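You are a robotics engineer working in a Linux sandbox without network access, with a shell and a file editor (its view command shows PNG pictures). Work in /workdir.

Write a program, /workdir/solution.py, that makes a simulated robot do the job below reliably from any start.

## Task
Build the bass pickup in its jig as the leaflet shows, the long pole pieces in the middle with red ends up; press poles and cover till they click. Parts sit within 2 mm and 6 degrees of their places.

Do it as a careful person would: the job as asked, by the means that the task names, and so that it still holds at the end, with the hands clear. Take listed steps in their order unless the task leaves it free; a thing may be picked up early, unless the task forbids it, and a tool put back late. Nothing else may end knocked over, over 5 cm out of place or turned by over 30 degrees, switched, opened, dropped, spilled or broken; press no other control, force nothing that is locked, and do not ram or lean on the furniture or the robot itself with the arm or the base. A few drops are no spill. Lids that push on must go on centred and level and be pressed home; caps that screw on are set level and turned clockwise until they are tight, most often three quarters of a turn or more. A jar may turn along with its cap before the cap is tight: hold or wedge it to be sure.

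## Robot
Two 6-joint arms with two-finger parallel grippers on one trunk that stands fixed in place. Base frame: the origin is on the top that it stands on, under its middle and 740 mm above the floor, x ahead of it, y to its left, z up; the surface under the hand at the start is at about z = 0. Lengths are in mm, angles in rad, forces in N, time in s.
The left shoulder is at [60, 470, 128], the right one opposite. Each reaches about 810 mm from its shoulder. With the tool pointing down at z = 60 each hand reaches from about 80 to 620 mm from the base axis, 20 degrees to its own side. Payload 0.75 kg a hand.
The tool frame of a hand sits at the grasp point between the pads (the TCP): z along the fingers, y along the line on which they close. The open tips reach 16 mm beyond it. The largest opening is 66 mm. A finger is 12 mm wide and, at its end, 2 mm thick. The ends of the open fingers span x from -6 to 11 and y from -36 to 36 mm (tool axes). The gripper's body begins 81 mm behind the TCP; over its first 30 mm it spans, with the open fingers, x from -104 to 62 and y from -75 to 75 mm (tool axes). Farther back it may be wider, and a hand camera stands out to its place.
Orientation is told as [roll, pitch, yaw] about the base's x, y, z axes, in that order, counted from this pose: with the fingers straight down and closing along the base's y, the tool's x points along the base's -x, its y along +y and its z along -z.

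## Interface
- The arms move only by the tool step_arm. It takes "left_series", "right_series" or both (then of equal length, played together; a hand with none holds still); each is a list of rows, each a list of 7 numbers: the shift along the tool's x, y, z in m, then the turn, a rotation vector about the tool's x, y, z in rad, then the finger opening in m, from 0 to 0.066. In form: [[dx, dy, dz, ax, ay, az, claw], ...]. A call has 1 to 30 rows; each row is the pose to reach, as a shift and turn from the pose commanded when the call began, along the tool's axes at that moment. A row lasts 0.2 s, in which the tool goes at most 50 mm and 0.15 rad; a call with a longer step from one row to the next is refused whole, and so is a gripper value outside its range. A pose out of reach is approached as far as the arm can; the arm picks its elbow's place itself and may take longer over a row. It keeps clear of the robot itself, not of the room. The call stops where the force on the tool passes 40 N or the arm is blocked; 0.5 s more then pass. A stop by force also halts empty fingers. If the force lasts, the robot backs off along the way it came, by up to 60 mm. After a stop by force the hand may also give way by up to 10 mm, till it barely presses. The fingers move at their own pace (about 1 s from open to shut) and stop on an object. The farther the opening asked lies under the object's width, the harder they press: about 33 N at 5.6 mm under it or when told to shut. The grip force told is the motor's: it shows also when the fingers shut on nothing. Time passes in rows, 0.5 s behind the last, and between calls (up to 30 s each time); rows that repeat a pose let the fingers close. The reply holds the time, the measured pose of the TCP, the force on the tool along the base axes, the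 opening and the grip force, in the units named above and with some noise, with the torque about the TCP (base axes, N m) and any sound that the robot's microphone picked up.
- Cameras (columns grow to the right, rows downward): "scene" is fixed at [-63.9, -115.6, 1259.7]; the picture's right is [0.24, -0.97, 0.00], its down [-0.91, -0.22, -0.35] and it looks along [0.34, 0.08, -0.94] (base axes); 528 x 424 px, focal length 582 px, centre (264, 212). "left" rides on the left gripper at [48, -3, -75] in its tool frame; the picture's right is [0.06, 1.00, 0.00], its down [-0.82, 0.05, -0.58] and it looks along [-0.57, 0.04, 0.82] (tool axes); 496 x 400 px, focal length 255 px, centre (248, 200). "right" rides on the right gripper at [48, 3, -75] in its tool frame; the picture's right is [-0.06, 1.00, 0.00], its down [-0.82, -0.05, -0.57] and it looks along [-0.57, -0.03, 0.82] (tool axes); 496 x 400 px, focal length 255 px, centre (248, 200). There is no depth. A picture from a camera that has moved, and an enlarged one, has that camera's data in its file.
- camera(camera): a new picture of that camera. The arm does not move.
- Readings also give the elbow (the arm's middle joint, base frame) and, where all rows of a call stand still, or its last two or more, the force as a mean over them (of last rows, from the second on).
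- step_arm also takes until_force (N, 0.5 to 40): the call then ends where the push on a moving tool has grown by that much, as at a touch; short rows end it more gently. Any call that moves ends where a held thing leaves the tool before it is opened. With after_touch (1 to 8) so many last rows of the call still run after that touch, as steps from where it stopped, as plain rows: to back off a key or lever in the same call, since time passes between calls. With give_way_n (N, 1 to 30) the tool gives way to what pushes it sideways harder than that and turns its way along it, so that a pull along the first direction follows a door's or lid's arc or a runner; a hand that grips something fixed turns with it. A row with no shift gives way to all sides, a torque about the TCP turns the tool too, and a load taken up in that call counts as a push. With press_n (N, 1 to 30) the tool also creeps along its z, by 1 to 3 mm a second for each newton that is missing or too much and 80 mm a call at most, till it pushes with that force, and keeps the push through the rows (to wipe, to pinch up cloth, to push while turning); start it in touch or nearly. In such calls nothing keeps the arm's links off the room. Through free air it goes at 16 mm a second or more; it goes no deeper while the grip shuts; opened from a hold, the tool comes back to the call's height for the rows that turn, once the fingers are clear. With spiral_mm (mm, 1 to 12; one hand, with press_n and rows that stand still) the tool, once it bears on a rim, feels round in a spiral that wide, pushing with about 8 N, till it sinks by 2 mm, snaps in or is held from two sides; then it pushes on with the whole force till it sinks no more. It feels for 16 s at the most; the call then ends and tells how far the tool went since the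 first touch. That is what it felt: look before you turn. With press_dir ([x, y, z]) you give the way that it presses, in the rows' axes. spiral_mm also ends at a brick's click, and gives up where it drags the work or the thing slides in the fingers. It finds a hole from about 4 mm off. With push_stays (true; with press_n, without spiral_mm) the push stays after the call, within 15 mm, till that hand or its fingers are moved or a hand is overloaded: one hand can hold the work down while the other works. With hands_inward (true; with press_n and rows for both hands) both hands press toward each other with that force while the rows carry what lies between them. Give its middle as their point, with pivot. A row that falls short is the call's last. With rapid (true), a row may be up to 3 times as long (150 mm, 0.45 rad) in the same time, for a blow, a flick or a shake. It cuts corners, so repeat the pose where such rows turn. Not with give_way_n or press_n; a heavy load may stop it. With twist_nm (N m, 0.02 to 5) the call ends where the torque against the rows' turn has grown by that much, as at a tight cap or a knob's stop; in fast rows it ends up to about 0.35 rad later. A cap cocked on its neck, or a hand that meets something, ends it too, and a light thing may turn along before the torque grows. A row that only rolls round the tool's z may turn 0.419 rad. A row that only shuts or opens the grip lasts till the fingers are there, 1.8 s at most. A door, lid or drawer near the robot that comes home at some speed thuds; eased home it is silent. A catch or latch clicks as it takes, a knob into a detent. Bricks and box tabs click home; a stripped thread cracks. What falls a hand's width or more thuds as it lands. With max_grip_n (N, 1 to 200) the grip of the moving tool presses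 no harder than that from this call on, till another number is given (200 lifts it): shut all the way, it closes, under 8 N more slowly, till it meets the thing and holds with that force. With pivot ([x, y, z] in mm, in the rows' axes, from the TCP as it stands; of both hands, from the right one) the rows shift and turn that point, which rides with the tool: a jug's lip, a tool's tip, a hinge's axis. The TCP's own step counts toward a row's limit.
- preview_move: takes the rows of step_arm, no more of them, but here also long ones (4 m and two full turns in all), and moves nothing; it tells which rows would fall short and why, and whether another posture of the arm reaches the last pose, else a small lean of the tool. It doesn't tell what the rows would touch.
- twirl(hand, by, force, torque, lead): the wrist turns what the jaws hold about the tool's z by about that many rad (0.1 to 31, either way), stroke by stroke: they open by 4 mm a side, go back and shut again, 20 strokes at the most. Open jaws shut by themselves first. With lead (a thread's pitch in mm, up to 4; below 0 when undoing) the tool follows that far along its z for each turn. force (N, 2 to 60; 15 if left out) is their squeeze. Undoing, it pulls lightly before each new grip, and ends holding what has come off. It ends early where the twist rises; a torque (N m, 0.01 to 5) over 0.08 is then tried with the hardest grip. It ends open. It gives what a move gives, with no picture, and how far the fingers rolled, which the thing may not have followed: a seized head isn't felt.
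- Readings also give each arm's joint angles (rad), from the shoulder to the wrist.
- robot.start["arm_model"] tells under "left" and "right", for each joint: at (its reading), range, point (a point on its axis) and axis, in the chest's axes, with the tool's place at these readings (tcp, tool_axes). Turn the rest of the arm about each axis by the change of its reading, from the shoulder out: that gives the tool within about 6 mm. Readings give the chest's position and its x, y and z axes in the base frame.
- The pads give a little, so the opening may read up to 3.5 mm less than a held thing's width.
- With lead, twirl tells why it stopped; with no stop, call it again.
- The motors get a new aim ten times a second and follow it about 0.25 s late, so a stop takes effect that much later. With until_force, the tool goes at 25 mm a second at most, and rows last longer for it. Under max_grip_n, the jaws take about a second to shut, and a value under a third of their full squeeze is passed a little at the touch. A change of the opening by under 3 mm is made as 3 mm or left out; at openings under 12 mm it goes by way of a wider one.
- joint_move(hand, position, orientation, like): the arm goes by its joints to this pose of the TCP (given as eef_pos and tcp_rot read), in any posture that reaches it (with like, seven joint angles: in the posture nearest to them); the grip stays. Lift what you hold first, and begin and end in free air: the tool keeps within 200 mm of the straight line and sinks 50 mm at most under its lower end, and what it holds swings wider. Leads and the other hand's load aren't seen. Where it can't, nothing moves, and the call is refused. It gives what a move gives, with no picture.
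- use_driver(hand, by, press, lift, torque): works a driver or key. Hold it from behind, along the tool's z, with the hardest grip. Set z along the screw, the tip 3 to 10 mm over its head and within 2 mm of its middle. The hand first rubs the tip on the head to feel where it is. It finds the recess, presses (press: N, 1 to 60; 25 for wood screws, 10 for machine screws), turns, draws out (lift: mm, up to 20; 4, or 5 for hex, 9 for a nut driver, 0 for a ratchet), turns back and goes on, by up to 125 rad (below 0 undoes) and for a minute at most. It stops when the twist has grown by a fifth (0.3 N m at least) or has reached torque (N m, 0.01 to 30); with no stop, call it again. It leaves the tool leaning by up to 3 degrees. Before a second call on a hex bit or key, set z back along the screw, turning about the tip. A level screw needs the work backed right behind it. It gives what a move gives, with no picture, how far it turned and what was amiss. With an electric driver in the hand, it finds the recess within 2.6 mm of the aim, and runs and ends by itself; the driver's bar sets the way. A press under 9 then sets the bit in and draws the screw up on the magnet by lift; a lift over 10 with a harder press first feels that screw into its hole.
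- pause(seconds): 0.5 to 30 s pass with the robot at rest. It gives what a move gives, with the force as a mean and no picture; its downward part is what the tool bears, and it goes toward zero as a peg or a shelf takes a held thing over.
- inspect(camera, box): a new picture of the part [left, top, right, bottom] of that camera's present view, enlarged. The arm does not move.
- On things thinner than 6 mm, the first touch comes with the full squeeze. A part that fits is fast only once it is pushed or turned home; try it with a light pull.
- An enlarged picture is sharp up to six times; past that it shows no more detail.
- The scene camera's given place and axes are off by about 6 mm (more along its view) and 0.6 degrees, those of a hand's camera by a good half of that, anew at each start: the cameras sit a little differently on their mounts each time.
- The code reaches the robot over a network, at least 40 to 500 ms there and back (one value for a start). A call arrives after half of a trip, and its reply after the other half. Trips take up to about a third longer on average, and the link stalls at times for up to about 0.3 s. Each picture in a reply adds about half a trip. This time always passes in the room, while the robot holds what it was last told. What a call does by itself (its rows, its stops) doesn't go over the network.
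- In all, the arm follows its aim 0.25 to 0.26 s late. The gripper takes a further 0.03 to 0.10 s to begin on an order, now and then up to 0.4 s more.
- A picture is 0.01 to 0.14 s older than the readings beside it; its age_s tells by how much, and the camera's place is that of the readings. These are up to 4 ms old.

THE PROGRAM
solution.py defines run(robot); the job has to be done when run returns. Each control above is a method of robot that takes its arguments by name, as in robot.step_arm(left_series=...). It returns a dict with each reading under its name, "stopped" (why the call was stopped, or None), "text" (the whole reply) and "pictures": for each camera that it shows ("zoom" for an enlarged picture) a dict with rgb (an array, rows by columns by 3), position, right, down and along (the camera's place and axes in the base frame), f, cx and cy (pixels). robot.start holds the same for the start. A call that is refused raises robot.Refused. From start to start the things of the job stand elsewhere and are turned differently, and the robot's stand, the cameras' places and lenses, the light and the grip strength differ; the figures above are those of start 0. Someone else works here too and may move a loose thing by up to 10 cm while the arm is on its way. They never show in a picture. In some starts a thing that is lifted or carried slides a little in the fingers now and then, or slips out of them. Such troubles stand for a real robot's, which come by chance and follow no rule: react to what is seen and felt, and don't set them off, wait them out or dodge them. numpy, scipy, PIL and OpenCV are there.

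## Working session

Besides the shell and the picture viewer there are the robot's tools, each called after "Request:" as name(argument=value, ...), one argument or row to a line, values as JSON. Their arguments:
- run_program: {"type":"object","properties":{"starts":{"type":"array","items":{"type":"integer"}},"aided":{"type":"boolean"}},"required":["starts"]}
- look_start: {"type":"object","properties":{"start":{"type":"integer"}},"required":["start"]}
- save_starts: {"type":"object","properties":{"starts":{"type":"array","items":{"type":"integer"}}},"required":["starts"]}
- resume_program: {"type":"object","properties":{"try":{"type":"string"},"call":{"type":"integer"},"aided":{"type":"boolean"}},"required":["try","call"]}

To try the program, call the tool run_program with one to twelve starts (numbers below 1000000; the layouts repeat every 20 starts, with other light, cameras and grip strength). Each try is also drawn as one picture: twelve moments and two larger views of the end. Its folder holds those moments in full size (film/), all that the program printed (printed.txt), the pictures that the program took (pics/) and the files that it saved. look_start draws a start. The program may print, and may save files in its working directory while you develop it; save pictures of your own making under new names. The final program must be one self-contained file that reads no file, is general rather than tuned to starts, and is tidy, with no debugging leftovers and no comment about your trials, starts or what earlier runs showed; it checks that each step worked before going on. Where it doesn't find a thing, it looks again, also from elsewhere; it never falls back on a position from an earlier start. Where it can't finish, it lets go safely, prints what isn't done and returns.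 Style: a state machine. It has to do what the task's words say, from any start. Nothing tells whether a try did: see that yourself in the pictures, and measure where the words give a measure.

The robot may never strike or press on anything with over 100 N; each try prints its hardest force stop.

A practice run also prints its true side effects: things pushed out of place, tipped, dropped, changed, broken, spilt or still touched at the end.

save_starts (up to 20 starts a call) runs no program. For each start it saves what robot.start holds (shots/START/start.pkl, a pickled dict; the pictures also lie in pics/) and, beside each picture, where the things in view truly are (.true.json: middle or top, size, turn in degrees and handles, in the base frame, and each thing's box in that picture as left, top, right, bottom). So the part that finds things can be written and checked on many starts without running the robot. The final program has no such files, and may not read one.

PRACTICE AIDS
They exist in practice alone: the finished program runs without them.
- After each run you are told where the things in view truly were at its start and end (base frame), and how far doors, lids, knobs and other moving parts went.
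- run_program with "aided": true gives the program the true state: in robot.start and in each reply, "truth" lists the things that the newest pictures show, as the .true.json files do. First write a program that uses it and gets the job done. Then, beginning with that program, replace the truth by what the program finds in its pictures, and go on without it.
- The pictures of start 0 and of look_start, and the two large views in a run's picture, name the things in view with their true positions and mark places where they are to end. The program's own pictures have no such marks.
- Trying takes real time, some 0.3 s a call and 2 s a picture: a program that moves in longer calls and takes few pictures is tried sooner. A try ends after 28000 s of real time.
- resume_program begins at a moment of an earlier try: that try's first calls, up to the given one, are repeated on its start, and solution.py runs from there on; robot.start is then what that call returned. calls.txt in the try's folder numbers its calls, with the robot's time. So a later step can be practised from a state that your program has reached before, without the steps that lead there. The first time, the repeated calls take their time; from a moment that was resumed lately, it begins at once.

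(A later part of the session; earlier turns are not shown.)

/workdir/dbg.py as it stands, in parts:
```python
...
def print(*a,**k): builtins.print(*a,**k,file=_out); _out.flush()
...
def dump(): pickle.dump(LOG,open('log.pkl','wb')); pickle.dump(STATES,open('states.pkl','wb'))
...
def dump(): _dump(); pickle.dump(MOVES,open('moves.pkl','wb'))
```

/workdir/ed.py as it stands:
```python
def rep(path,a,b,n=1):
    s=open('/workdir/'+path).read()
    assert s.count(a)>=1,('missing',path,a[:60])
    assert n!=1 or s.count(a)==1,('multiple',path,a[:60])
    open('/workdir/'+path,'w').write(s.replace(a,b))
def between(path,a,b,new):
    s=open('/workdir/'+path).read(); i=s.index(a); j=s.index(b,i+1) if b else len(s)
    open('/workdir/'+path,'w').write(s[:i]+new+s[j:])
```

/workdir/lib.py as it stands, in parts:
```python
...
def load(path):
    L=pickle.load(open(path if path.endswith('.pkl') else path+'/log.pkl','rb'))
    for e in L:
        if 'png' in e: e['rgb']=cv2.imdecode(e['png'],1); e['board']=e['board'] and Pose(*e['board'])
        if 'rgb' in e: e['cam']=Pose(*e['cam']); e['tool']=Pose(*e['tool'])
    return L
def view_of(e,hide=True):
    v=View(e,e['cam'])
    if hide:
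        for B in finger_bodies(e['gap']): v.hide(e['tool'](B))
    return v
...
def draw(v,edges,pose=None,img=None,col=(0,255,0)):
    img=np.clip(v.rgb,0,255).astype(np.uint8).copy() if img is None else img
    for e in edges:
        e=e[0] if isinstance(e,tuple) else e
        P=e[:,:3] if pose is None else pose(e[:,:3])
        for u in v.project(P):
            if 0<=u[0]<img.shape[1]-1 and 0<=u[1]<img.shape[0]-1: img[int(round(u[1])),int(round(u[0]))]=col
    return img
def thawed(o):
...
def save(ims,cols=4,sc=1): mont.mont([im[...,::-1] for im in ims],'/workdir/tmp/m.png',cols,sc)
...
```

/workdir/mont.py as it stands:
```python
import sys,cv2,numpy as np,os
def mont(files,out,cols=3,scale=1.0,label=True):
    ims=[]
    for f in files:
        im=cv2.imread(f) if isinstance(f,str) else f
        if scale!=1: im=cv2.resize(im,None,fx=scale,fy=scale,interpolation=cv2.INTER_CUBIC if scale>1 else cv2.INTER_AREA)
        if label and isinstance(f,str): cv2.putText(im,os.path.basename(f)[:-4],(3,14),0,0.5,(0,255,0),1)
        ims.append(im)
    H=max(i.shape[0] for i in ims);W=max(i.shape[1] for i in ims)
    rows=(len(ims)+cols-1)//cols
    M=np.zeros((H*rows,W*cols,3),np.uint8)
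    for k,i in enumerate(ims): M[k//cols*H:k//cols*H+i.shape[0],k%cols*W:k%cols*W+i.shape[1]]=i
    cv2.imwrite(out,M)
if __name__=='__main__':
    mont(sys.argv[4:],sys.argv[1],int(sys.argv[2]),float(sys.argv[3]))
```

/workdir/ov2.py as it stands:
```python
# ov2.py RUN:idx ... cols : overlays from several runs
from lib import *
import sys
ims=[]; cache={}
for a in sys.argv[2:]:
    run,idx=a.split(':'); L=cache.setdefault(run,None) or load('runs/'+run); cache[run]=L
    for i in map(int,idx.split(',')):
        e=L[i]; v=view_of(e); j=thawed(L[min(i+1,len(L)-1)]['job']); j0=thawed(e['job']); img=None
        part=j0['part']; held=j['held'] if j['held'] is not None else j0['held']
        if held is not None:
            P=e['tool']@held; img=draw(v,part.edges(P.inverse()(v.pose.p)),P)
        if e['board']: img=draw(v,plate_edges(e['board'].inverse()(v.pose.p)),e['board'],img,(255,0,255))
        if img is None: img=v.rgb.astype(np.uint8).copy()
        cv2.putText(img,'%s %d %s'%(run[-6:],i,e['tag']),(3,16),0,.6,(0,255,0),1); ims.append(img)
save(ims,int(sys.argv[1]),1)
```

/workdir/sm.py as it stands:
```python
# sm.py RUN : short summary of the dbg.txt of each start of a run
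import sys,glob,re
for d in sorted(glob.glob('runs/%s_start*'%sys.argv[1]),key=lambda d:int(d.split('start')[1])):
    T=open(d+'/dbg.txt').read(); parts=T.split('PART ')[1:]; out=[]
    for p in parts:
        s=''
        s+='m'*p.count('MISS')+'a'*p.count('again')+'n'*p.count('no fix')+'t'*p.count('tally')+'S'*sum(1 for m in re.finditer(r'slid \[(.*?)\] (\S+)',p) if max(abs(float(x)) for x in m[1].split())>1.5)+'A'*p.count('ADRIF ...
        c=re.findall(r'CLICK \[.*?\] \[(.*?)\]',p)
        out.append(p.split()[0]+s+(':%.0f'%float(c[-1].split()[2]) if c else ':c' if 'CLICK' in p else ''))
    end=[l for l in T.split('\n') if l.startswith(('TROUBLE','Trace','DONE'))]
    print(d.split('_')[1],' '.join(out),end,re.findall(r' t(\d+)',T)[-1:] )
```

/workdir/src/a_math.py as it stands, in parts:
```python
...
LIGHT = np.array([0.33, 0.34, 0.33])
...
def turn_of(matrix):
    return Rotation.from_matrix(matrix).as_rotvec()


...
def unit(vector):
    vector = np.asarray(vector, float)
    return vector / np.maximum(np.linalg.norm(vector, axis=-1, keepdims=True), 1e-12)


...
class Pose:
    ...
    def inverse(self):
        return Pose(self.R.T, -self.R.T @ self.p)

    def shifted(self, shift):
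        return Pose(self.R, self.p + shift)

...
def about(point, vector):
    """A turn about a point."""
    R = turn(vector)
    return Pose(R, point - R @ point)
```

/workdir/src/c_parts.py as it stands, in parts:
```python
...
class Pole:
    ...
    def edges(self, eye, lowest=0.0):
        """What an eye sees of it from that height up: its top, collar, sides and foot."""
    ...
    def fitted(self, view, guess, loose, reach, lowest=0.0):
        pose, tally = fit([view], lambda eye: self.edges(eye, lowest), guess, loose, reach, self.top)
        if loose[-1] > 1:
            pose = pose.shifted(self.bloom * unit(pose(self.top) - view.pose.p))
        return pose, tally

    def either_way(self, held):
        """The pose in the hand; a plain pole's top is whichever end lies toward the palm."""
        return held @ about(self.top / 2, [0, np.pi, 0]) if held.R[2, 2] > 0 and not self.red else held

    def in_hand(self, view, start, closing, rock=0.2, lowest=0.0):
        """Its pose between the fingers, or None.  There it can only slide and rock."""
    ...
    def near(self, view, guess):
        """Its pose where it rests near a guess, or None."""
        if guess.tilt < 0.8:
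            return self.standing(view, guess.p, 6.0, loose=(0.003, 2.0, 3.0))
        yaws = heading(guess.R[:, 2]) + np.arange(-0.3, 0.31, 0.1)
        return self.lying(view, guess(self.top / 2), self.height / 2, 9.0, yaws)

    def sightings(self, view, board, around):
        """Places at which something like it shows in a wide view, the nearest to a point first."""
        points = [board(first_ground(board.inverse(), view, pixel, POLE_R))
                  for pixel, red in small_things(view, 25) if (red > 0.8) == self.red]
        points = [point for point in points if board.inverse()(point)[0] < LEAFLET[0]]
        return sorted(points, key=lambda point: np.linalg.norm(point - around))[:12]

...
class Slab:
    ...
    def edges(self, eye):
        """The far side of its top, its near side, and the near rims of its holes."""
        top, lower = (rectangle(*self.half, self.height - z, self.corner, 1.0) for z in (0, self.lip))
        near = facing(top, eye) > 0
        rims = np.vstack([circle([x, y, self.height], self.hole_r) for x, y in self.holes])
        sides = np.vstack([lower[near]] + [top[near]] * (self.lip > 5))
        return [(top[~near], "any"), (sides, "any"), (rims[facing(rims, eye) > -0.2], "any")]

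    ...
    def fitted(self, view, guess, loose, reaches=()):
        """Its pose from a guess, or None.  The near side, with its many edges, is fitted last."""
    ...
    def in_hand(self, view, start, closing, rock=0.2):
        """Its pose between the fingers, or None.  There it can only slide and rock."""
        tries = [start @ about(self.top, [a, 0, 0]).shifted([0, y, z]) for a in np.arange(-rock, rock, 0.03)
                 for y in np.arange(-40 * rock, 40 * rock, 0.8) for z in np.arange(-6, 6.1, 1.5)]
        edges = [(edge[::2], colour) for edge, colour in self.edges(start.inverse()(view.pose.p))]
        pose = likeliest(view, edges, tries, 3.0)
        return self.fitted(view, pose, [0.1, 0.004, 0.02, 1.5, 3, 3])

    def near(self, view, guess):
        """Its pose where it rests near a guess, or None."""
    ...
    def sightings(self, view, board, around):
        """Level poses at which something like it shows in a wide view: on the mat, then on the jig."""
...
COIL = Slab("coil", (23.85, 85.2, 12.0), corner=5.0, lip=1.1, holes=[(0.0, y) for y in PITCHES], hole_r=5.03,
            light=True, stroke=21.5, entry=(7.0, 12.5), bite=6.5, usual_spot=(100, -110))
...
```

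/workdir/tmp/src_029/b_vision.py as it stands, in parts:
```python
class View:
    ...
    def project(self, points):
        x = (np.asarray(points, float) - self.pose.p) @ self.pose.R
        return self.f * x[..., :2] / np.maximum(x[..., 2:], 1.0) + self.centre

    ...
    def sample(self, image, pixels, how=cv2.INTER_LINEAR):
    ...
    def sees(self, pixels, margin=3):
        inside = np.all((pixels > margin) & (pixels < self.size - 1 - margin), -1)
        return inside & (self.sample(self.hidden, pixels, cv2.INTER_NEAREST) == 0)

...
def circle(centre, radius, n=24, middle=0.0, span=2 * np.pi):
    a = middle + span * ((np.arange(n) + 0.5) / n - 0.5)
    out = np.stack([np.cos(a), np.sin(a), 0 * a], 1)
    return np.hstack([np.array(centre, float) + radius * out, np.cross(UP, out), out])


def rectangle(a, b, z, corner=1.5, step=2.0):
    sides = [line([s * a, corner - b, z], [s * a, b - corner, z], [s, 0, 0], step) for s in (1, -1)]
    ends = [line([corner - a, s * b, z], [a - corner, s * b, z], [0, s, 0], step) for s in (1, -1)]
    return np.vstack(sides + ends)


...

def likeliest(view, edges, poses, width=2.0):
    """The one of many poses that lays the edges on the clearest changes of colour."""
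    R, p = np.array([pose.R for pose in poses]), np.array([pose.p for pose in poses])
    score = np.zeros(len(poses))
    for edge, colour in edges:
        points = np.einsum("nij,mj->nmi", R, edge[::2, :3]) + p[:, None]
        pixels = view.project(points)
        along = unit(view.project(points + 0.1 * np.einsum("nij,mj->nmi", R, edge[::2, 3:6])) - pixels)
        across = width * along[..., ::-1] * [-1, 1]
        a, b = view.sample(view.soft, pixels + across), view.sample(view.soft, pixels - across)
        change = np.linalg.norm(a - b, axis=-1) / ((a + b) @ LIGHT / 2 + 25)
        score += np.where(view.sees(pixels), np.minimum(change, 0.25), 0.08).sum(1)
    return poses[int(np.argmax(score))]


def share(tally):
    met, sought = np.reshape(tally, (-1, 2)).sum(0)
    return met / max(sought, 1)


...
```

```bash
cd /workdir; python3 sm.py 031; for s in 0 5; do echo == $s; sed -n '/PART 8/,$p' runs/031_start$s/dbg.txt | cut -c1-230 | head -70; done
```

```text
start0 0:15 1:4 2:7 3:14 4:9 5:12 6m:8 7:9 8 9tt ["TROUBLE there is no room to set the coil down ['set_down'] #169 t894"] ['904']
start2 0:9 1:14 2:9 3:8 4:12 5 6t:11 7t 8m 9 10:18 ['DONE #178 t830'] ['830']
start3 0:6 1:8 2:11 3:8 4:8 5:15 6:8 7m:6 8 9 10S:28 ['DONE #183 t1210'] ['1210']
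start5 0:12 1:12 2:15 3a:14 4:10 5S:8 6m:11 7:9 8ttttttttttttttttttttttttttttttSAA 9t ["TROUBLE there is no room to set the coil down ['set_down'] #188 t1333"] ['1346']
start7 0:6 1:9 2mmS:6 3mmm:10 4:10 5:8 6mmmm:12 7mm:6 8m 9S 10:13 ['DONE #238 t1158'] ['1158']
start17 0:6 1:8 2:10 3nnAAAAAAA ["TROUBLE too many tries to find a long pole ['find'] #175 t767"] ['767']
== 0
PART 8 coil #148 t765
 fix right [2.17 4.09 0.02] #149 t773
 hold right lean -0.00 [0.  0.  5.5] 5.0 at [ 140.26 -172.39   13.73] tilt 1.0 #150 t773
 grasp [-0.1  -0.03  0.  ] 0.7 #151 t783
  slid [-1.46  0.02  0.92] -0.9 #152 t801
 hover [-0.14  0.24  0.  ] 19.3 askew 0.023 #154 t808
 aim [-0.35 -1.12] 2.2 askew 0.009 -2.3/0 -2.3/1 -1.1/1 -0.8/2 0.8/2 1.0/2 1.0/-0 0.7/3 0.7/0 0.8/4 0.9/7 3.8/3 4.1/2 4.3/5 4.4/2 5.2/5 5.8/4 9.3/3 10.1/4 10.6/5 11.6/4 11.8/3 12.0/3 12.2/4 IN 12.2 [-0.59 -0.02] [-2.6  1.3  3.5] #
 placed [-0.04 -0.07 -0.01] tilt 1.4 #158 t844
PART 9 coil #158 t844
 hold right lean -0.00 [  0.  -19.    5.5] 5.0 at [ 47.59 -89.99  13.04] tilt 1.7 #160 t848
0.7/5  grasp [0.19 0.48 0.  ] -0.7 #161 t857
  slab tally [[72, 114], [0, 0], [16, 50]] #162 t876
  slab tally [[72, 114], [0, 0], [14, 50]] #163 t876
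 fix right [ 4.01 -0.42  3.71] #168 t891
 fix right [-0.87  3.47 -4.09] #169 t894
TROUBLE there is no room to set the coil down ['set_down'] #169 t894
-2.1/4 -0.3/6 0.7/7 1.3/7 2.7/7  rest -2.7 [1.4 0.9 7.2] #170 t904
== 5
PART 8 coil #147 t1015
 hold left lean 0.30 [ 0.  19.   5.5] 5.0 at [107.79  28.    10.18] tilt 0.5 #149 t1024
  slab tally [[87, 163], [2, 13], [11, 52]] #150 t1037
  slab tally [[30, 88], [43, 88], [6, 52]] #150 t1037
  slab tally [[75, 163], [0, 13], [14, 50]] #150 t1037
  slab tally [[62, 163], [3, 13], [16, 52]] #150 t1037
  slab tally [[85, 163], [4, 13], [9, 53]] #150 t1037
  GONE #150 t1037
 hold left lean 0.30 [0.  0.  8.5] 5.0 at [110.99  26.4    8.72] tilt 1.0 #152 t1048
  ADRIFT None ['time: 1057.5', 'left hand out of reach, approached as far as the arm can: row 13 (row 13: the arm is stretched; short by 4.0 mm and 0.0 rad)', "left joints allow a turn about the tool's z of: [4.189, -1.92]"] [1.38
  slab tally [[67, 163], [0, 11], [19, 52]] #153 t1062
  slab tally [[62, 163], [0, 12], [19, 52]] #153 t1062
  slab tally [[34, 101], [34, 75], [7, 49]] #153 t1062
  slab tally [[62, 163], [0, 12], [19, 52]] #153 t1062
  slab tally [[62, 163], [0, 9], [18, 53]] #153 t1062
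  GONE #153 t1062
 hold left lean 0.30 [0.  0.  8.5] 5.0 at [110.65  26.23   8.97] tilt 1.2 #155 t1074
  slab tally [[71, 163], [0, 11], [21, 52]] #156 t1087
  slab tally [[71, 163], [0, 11], [21, 52]] #156 t1087
  slab tally [[46, 163], [0, 0], [16, 45]] #156 t1087
  slab tally [[74, 163], [0, 12], [21, 52]] #156 t1087
  slab tally [[74, 163], [0, 7], [20, 53]] #156 t1087
  GONE #156 t1087
 hold left lean 0.30 [0.  0.  8.5] 5.0 at [110.73  26.4    8.9 ] tilt 1.3 #158 t1099
  slab tally [[69, 163], [0, 0], [19, 52]] #159 t1112
  slab tally [[69, 163], [0, 0], [19, 52]] #159 t1112
  slab tally [[40, 168], [0, 0], [18, 44]] #159 t1112
  slab tally [[68, 163], [0, 1], [18, 52]] #159 t1112
  slab tally [[69, 163], [0, 1], [16, 53]] #159 t1112
  GONE #159 t1112
 hold left lean 0.30 [0.  0.  8.5] 5.0 at [110.58  26.39   9.03] tilt 1.1 #161 t1124
  slab tally [[63, 163], [0, 13], [19, 52]] #162 t1137
  slab tally [[65, 163], [0, 13], [19, 52]] #162 t1137
  slab tally [[45, 176], [0, 0], [16, 45]] #162 t1137
  slab tally [[64, 163], [0, 13], [19, 52]] #162 t1137
  slab tally [[64, 163], [0, 11], [18, 53]] #162 t1137
  GONE #162 t1137
 hold left lean 0.30 [0.  0.  8.5] 5.0 at [110.51  26.38   9.01] tilt 1.0 #164 t1149
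  slab tally [[68, 163], [0, 0], [19, 52]] #165 t1159
  slab tally [[68, 163], [0, 0], [19, 52]] #165 t1159
  slab tally [[57, 163], [0, 0], [29, 51]] #165 t1159
  slab tally [[37, 88], [31, 75], [20, 52]] #165 t1159
  slab tally [[72, 163], [0, 0], [19, 52]] #165 t1159
  GONE #165 t1159
  ADRIFT None ['time: 1163.2', 'left hand out of reach, approached as far as the arm can: row 2 (row 2: the arm is stretched; short by 20.0 mm and 0.017 rad)', "left joints allow a turn about the tool's z of: [4.189, -1.92]"] [ 8.
 hold right lean 0.62 [0.  0.  8.5] 5.0 at [110.64  26.53   9.04] tilt 0.8 #167 t1172
-0.6/1  grasp [-0.69  0.63  0.  ] 0.6 #168 t1183
  slid [-1.78 -0.17  1.8 ] 0.3 #169 t1207
  slid [ 1.01  0.15 -1.28] -0.3 #171 t1223
 hover [ 0.12 -4.29  0.  ] 24.1 askew 0.015 #171 t1223
 aim [0.33 0.09] 2.0 askew 0.008 -0.2/5 1.5/5 3.7/5 4.7/6 6.8/5 8.7/5 9.8/6 11.5/6 13.5/4 IN 13.5 [-0.47 -0.19] [-2.  -3.5  3.6] #173 t1233
 placed [-0.77  0.   -0.1 ] tilt 0.4 #175 t1259
PART 9 coil #175 t1259
 hold right lean -0.00 [0.  0.  5.5] 5.0 at [ 123.65 -190.43   10.73] tilt 0.6 #177 t1265
0.5/5  grasp [ 0.11 -0.52  0.  ] -0.5 #178 t1279
  slid [-0.58 -0.04  0.9 ] -0.8 #179 t1301
 hover [ 0.2  -1.58  0.  ] 23.5 askew 0.012 #181 t1310
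  slab tally [[102, 131], [0, 0], [33, 48]] #183 t1318
TROUBLE there is no room to set the coil down ['set_down'] #188 t1333
-2.8/6 -0.5/5 1.2/5 3.5/5  rest -3.5 [-0.1 -1.7  4.6] #189 t1346
```

```bash
cd /workdir; python3 ov2.py 4 031_start0:159,160,161,162,165,167 031_start5:148,149,152,178,180,182
```

```text
(no output)
```

View /workdir/tmp/m.png

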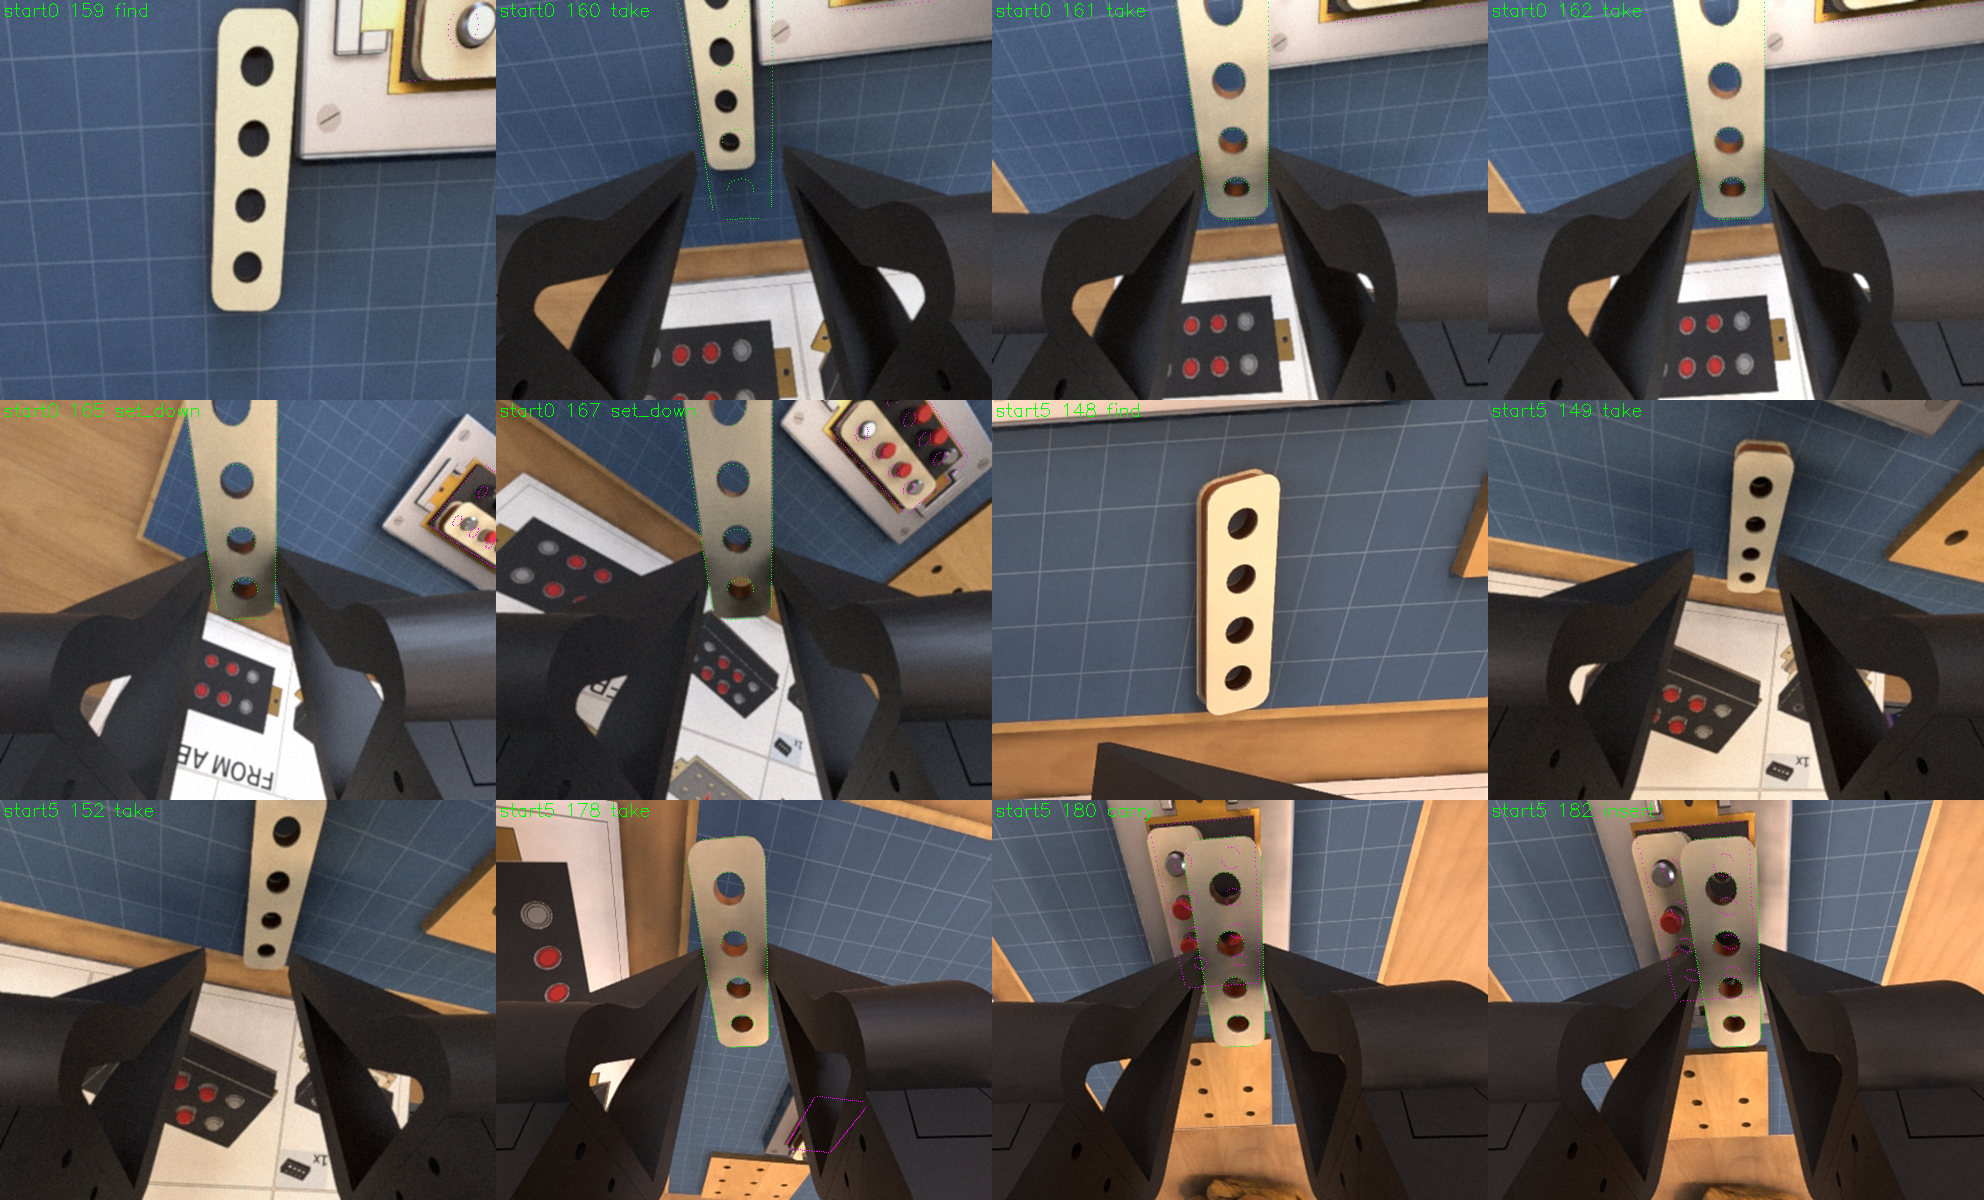

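```bash
cd /workdir && cat > t16.py <<'E'
from lib import *
import lib
lib.SHOW=True
def big(v,edges,P,box,sc=3):
    x0,y0,x1,y1=box
    img=cv2.resize(v.rgb[y0:y1,x0:x1].astype(np.uint8),None,fx=sc,fy=sc,interpolation=cv2.INTER_CUBIC)
    for e,_ in edges:
        if len(e):
            for u in (v.project(P(e[:,:3]))-[x0,y0]+.5)*sc-.5: cv2.circle(img,(int(round(u[0])),int(round(u[1]))),1,(0,255,0),-1)
    return img
ims=[]
_fit=lib.fit; last=[]
def f(*a,**k):
    r=_fit(*a,**k); last.append((a[2],r[0])); return r
lib.fit=f
for run,i in (('031_start0',161),('031_start5',182),('031_start5',149),('031_start5',152)):
    L=load('runs/'+run); e=L[i]; v=view_of(e); j=thawed(e['job']); last.clear()
    if j['held'] is not None:
        P=e['tool']@j['held']; r=COIL.in_hand(v,P,e['tool'].R[:,1]); show=[P,*last[-1]]
    else:
        P=j['found']; r=COIL.near(v,P); show=[P,last[0][1],last[2][1]]
    for Q in show:
        print(run,i,(P.inverse()@Q)(COIL.top)-COIL.top,np.degrees(turn_of((P.inverse()@Q).R)))
        ims.append(big(v,COIL.edges(Q.inverse()(v.pose.p)),Q,(170,0,340,260),2))
save(ims,6,1)
E
python3 t16.py
```

```text
  slab tally [[72, 114], [0, 0], [16, 50]] 
031_start0 161 [-0.  0.  0.] [0. 0. 0.]
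031_start0 161 [-0.  -7.2 -6. ] [ 5.73 -0.    0.  ]
031_start0 161 [ 0.25 -6.62 -3.53] [ 7.   -0.    0.11]
  slab tally [[102, 131], [0, 0], [33, 48]] 
031_start5 182 [ 0.  0. -0.] [0. 0. 0.]
031_start5 182 [-0.   0.8  1.5] [-4.58 -0.    0.  ]
031_start5 182 [0.14 0.05 1.13] [-4.08  0.01  0.55]
  slab tally [[87, 163], [2, 13], [11, 52]] 
  slab tally [[30, 88], [43, 88], [6, 52]] 
  slab tally [[75, 163], [0, 13], [14, 50]] 
  slab tally [[62, 163], [3, 13], [16, 52]] 
  slab tally [[85, 163], [4, 13], [9, 53]] 
031_start5 149 [-0.  0. -0.] [0. 0. 0.]
031_start5 149 [ -0.77  -5.65 -10.95] [-3.21 -0.11 -1.44]
031_start5 149 [ -1.    -5.03 -10.2 ] [-2.8  -1.05 -0.84]
  slab tally [[67, 163], [0, 11], [19, 52]] 
  slab tally [[62, 163], [0, 12], [19, 52]] 
  slab tally [[34, 101], [34, 75], [7, 49]] 
  slab tally [[62, 163], [0, 12], [19, 52]] 
  slab tally [[62, 163], [0, 9], [18, 53]] 
031_start5 152 [ 0.  0. -0.] [0. 0. 0.]
031_start5 152 [ 0.59 -2.24 -3.45] [ 5.41 -0.73 -0.07]
031_start5 152 [ 0.59 -2.42 -3.85] [ 5.3  -2.19 -0.19]
```

View /workdir/tmp/m.png

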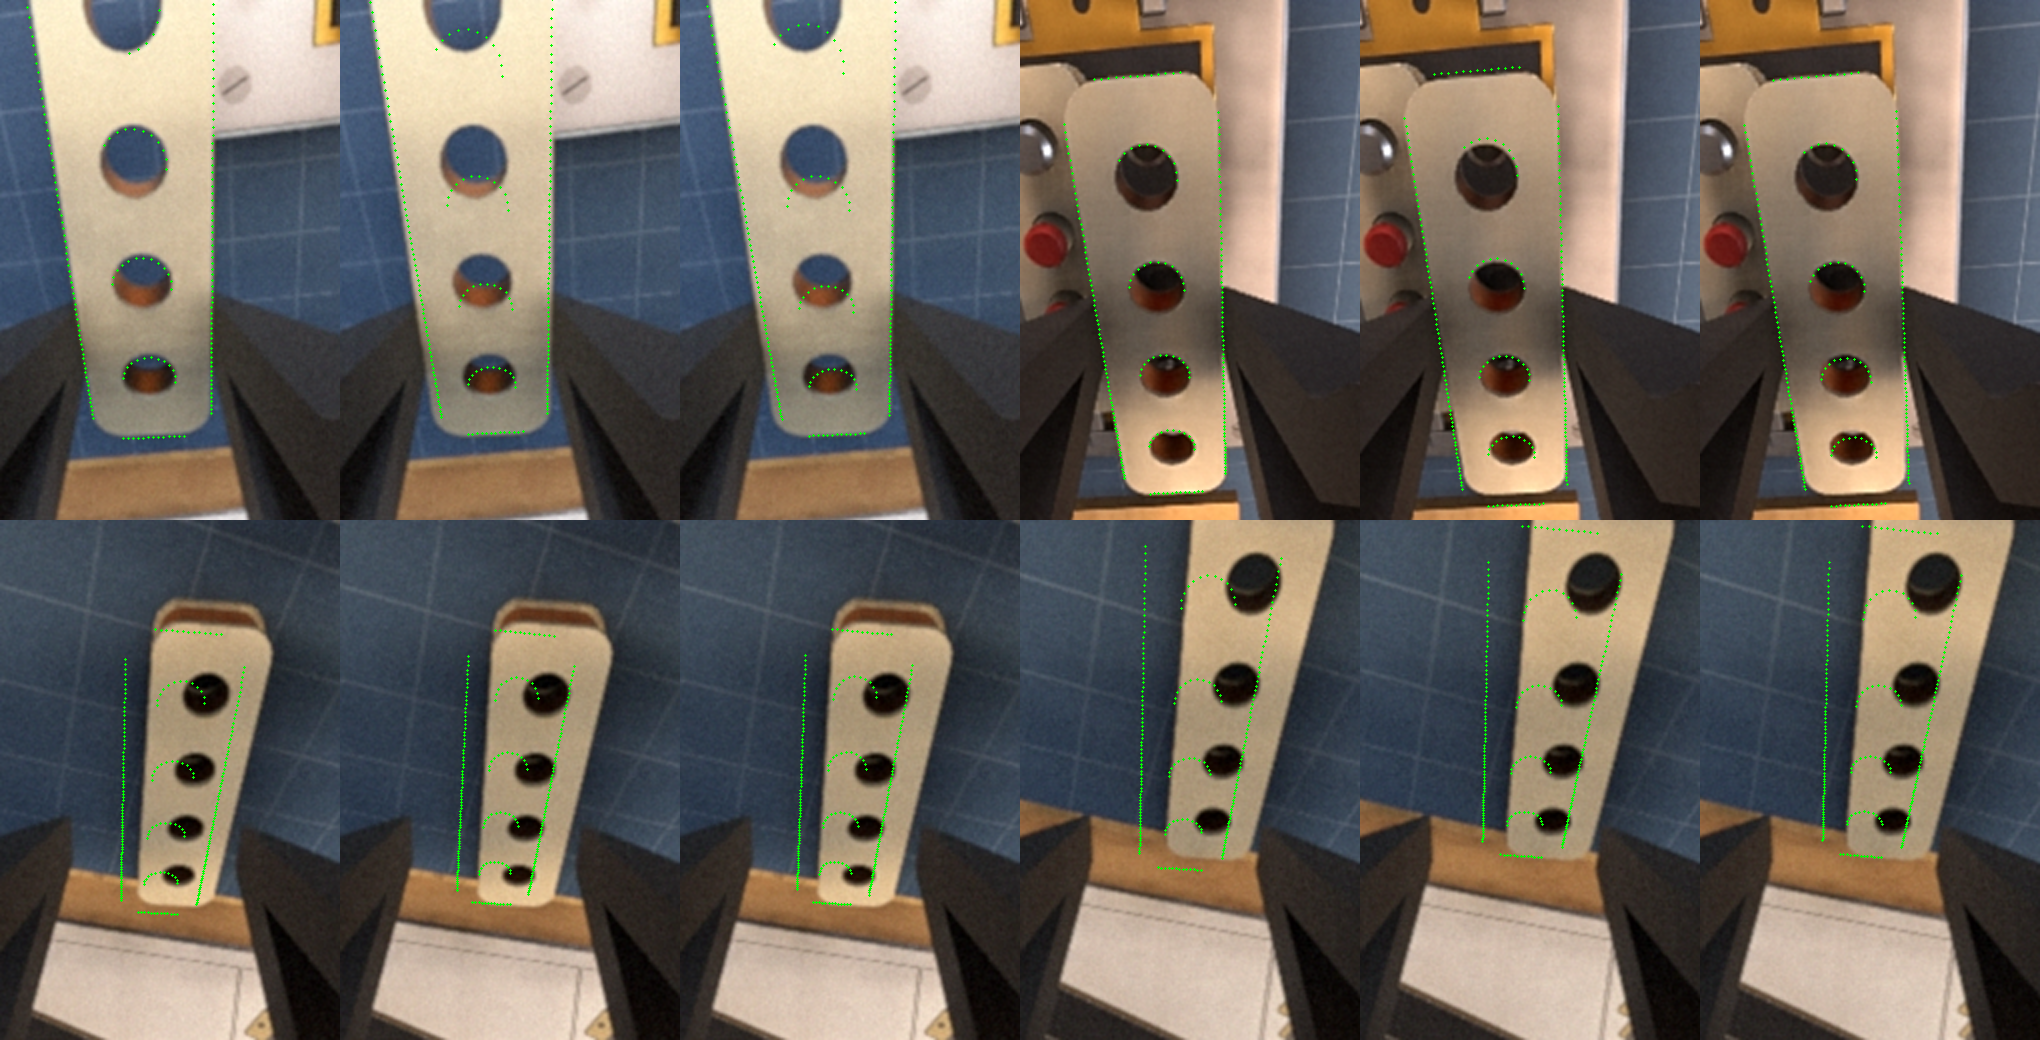

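```bash
cd /workdir && cat > t17.py <<'E'
# collect slab pictures from runs -> tmp/slabs.pkl
from lib import *
import os
out=[]
for d in sorted(glob.glob('runs/0[23]*_start*')):
    if not os.path.exists(d+'/log.pkl'): continue
    R=pickle.load(open(d+'/log.pkl','rb'))
    for i,e in enumerate(R):
        j=e.get('job')
        if not j or j.get('part') not in('__part__COIL','__part__COVER'): continue
        if e['tag'] not in('take','carry','insert','find'): continue
        e=dict(e); e['name']='%s:%d'%(d[5:],i); e['next']=R[min(i+1,len(R)-1)]['job']; out.append(e)
pickle.dump(out,open('tmp/slabs.pkl','wb'))
import collections; print(collections.Counter((e['name'][:3],e['job']['part'][8:]) for e in out)); print(out[0]['job'].keys())
L=load('tmp/slabs.pkl'); C=[e for e in L if e['job']['part'].endswith('COVER') and e['tag']!='find']
save([e['rgb'][:300,60:440] for e in C[::max(1,len(C)//15)][:15]],5,1)
E
python3 t17.py
```

```text
Counter({('031', 'COIL'): 114, ('029', 'COIL'): 84, ('028', 'COVER'): 62, ('031', 'COVER'): 28, ('028', 'COIL'): 24, ('029', 'COVER'): 20, ('025', 'COIL'): 2})
dict_keys(['board', 'lean', 'built', 'part', 'place', 'found', 'hold', 'held', 'clicks', 'robot'])
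```

View /workdir/tmp/m.png

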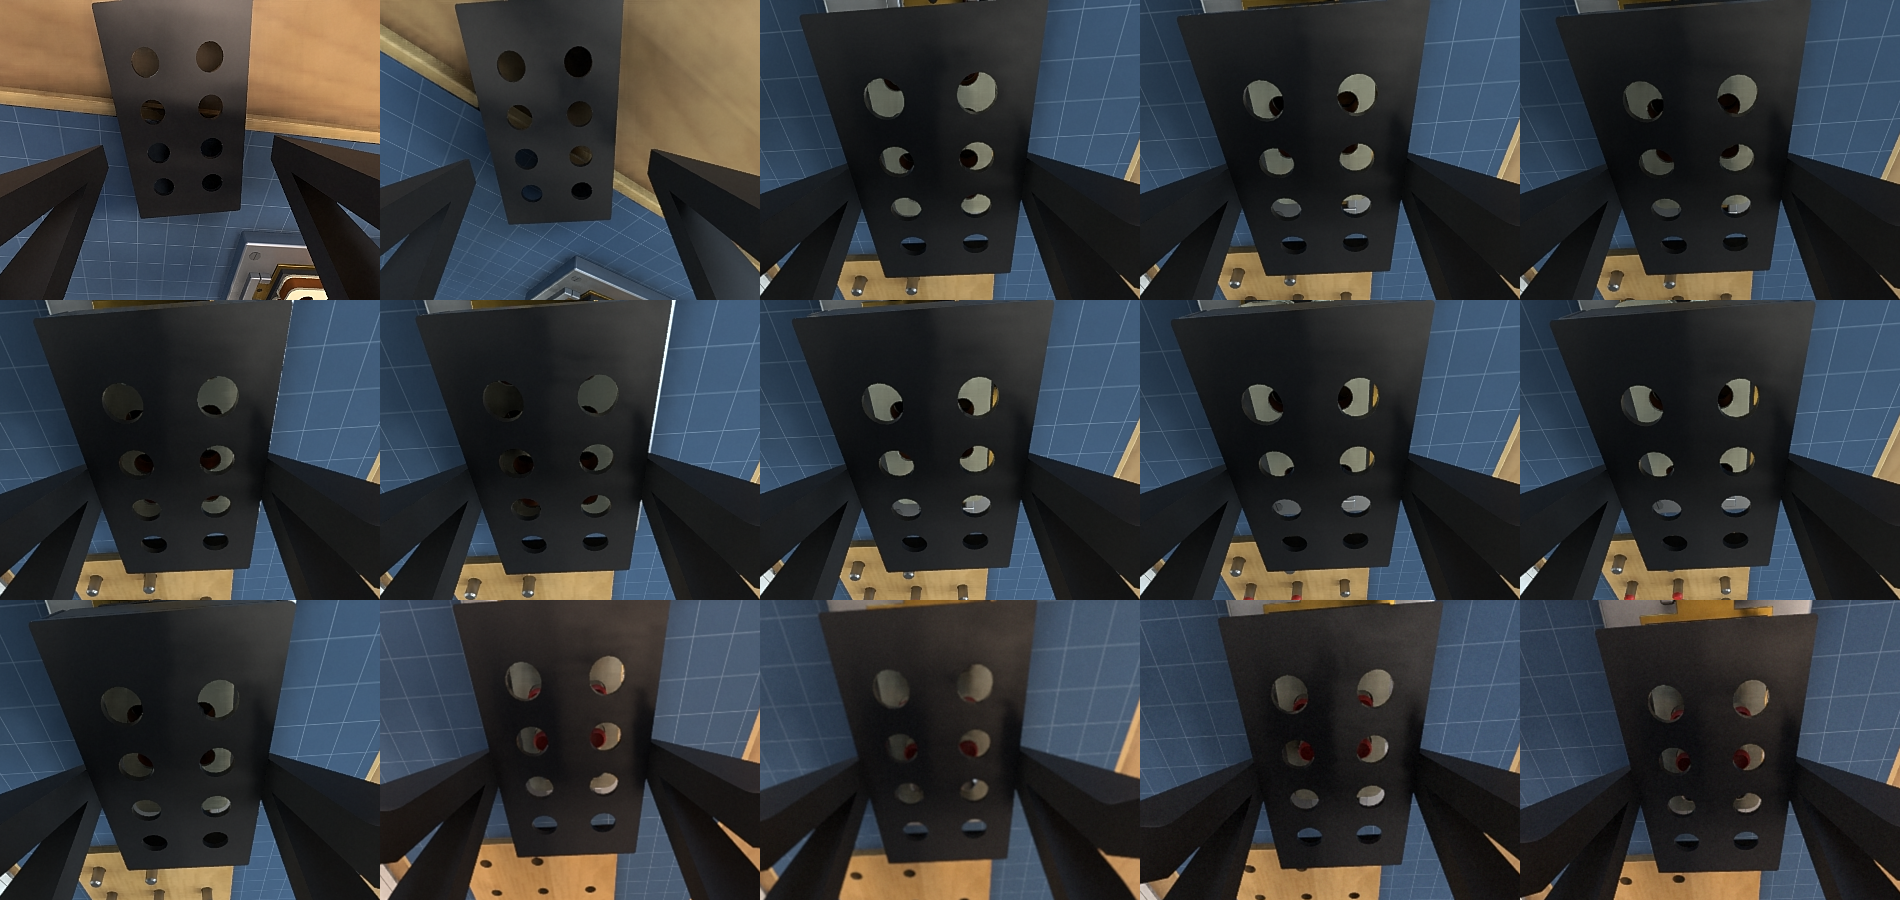

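```bash
cd /workdir && cp -r src tmp/src_031 && python3 - <<'E'
from ed import *
between('src/c_parts.py','''    def either_way(self, held):
        return held
''','''    def sightings(self, view, board, around):
        """Level poses''','''    def likeliest(self, view, poses):
        """The one of many poses at which its top shows as an even face with other colours all round."""
        rims = np.vstack([circle([x, y, self.height], self.hole_r, 10) for x, y in self.holes])
        edge = np.vstack([rectangle(*self.half, self.height, self.corner, 7.0), rims * np.repeat([1, 1, -1], 3)])
        pixels = view.project(at_poses(poses, np.vstack([edge[:, :3] + s * edge[:, 6:] for s in (1.6, -1.2, -3.4)])))
        outer, inner, deep = np.split(view.sample(view.soft, pixels), 3, axis=1)
        score = contrast(outer, inner) - contrast(inner, deep)
        return poses[int(np.argmax(np.where(view.sees(pixels[:, :len(edge)]), score, 0.06).sum(1)))]

    def either_way(self, held):
        return held

    def in_hand(self, view, start, closing, rock=0.2):
        """Its pose between the fingers, or None.  There it can only slide and rock."""
        loose = [0.1, 0.004, 0.02, 1.5, 3, 3]
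        tries = [start @ about(self.top, [a, 0, 0]).shifted([0, y, z]) for a in np.arange(-rock, rock + 0.01, 0.04)
                 for y in np.arange(-40 * rock, 40 * rock + 0.1, 1.0) for z in np.arange(-6, 6.1, 1.5)]
        return self.fitted(view, self.likeliest(view, tries), loose, [1.8]) or self.fitted(view, start, loose)

    def near(self, view, guess):
        """Its pose where it rests near a guess, or None."""
        roll, steps = 0.1 if self.lip > 5 else 0.03, np.arange(-15, 15.1, 1.5)
        for rock in ([0, 0], [0.2, 0], [-0.2, 0], [0, 2 * roll], [0, -2 * roll]):
            tries = [(guess @ about(self.top, [*rock, yaw])).shifted([x, y, 0])
                     for yaw in (0, 0.06, -0.06) for x in steps for y in steps]
            pose = self.fitted(view, self.likeliest(view, tries), [0.1, roll, 0.1, 6, 6, 6], (3.5, 2.2))
            if pose is not None:
                return pose
        return None

''')
between('src/b_vision.py','def likeliest(','def share(','''def at_poses(poses, points):
    return np.einsum("nij,mj->nmi", [pose.R for pose in poses], points) + [pose.p[None] for pose in poses]


def contrast(a, b):
    return np.minimum(np.linalg.norm(a - b, axis=-1) / ((a + b) @ LIGHT / 2 + 25), 0.25)


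def likeliest(view, edges, poses, width=2.0):
    """The one of many poses that lays the edges on the clearest changes of colour."""
    edge = np.vstack([edge[::2] for edge, _ in edges])
    pixels = view.project(at_poses(poses, edge[:, :3]))
    along = unit(view.project(at_poses(poses, edge[:, :3] + 0.1 * edge[:, 3:6])) - pixels)
    across = width * along[..., ::-1] * [-1, 1]
    change = contrast(view.sample(view.soft, pixels + across), view.sample(view.soft, pixels - across))
    return poses[int(np.argmax(np.where(view.sees(pixels), change, 0.08).sum(1)))]


''')
E
cat > t18.py <<'E'
from lib import *
import lib,time,io,contextlib,sys
L=load('tmp/slabs.pkl'); rng=np.random.default_rng(0); stats={}
def q(f,*a):
    with contextlib.redirect_stdout(io.StringIO()) as o: r=f(*a)
    return r,o.getvalue().replace('\n',';').replace('slab tally','')
for e in L[::int(sys.argv[1])]:
    j=thawed(e['job']); part=j['part']; v=view_of(e)
    if e['tag']=='find' or e['name'][:3]=='025': continue
    if j['held'] is not None and e['f']<300:
        P=e['tool']@j['held']; kind='hand'; f=lambda G:part.in_hand(v,G,e['tool'].R[:,1])
        pert=lambda R:R@about(part.top,[rng.uniform(-.18,.18),0,0]).shifted([0,rng.uniform(-7,7),rng.uniform(-3,3)])
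    elif j['held'] is None and e['tag']=='take':
        P=j['found']; kind='near'; f=lambda G:part.near(v,G)
        pert=lambda R:(R@about(part.top,rng.uniform(-1,1,3)*[.06,.05,.07])).shifted(rng.uniform(-1,1,3)*[11,11,5])
    else: continue
    t=time.time(); R,o=q(f,P); t=time.time()-t; S=stats.setdefault((part.name,kind),[0,0,0,0,0]); S[0]+=1; S[4]=max(S[4],round(t,1))
    if R is None: S[1]+=1; print('FAIL',e['name'],part.name,kind,o[:150]); continue
    for k in range(3):
        G=pert(R); Q,o=q(f,G)
        if Q is None: S[2]+=1; print(' miss',e['name'],part.name,kind,o[:100])
        elif np.abs(Q(part.body)-R(part.body)).max()>(1.0 if kind=='hand' else 2.0): S[3]+=1; print(' off',e['name'],part.name,kind,np.abs(Q(part.body)-R(part.body)).max(0),o[:100])
print(stats)
E
time python3 t18.py 1 | cut -c1-200 | tail -60
```

```text
 off 029_start2:156 coil near [ 0.28 19.08  0.9 ] 
 off 029_start4:149 coil near [ 1.51 18.93  0.6 ] 
FAIL 029_start7:163 coil near    [[8, 63], [66, 75], [17, 44]] ;   [[85, 124], [0, 13], [20, 41]] ;   [[9, 64], [11, 74], [13, 43]] ;   [[8, 64], [75, 75], [17, 46]] ;   [[85, 125]
 off 031_start2:167 cover near [10.35 16.07  0.28]    [[150, 204], [0, 0], [75, 88]] ;
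 miss 031_start3:150 coil hand    [[92, 113], [0, 13], [12, 51]] ;
{('coil', 'near'): [40, 1, 0, 2, 0.4], ('coil', 'hand'): [150, 0, 1, 0, 0.1], ('cover', 'near'): [8, 0, 0, 1, 0.1], ('cover', 'hand'): [96, 0, 0, 0, 0.2]}
real	1m51.524s
user	1m46.371s
sys	0m5.936s
```

```bash
cd /workdir && cat > t19.py <<'E'
from lib import *
import sys
L={e['name']:e for e in load('tmp/slabs.pkl')}; ims=[]
for n in sys.argv[1:]:
    e=L[n]; j=thawed(e['job']); part=j['part']; v=view_of(e)
    R=part.near(v,j['found']) if j['held'] is None else part.in_hand(v,e['tool']@j['held'],e['tool'].R[:,1])
    ims.append(draw(v,part.edges(R.inverse()(v.pose.p)),R))
save(ims,4,1)
E
python3 t19.py 029_start2:156 029_start4:149 031_start2:167 031_start3:150
```

```text
(no output)
```

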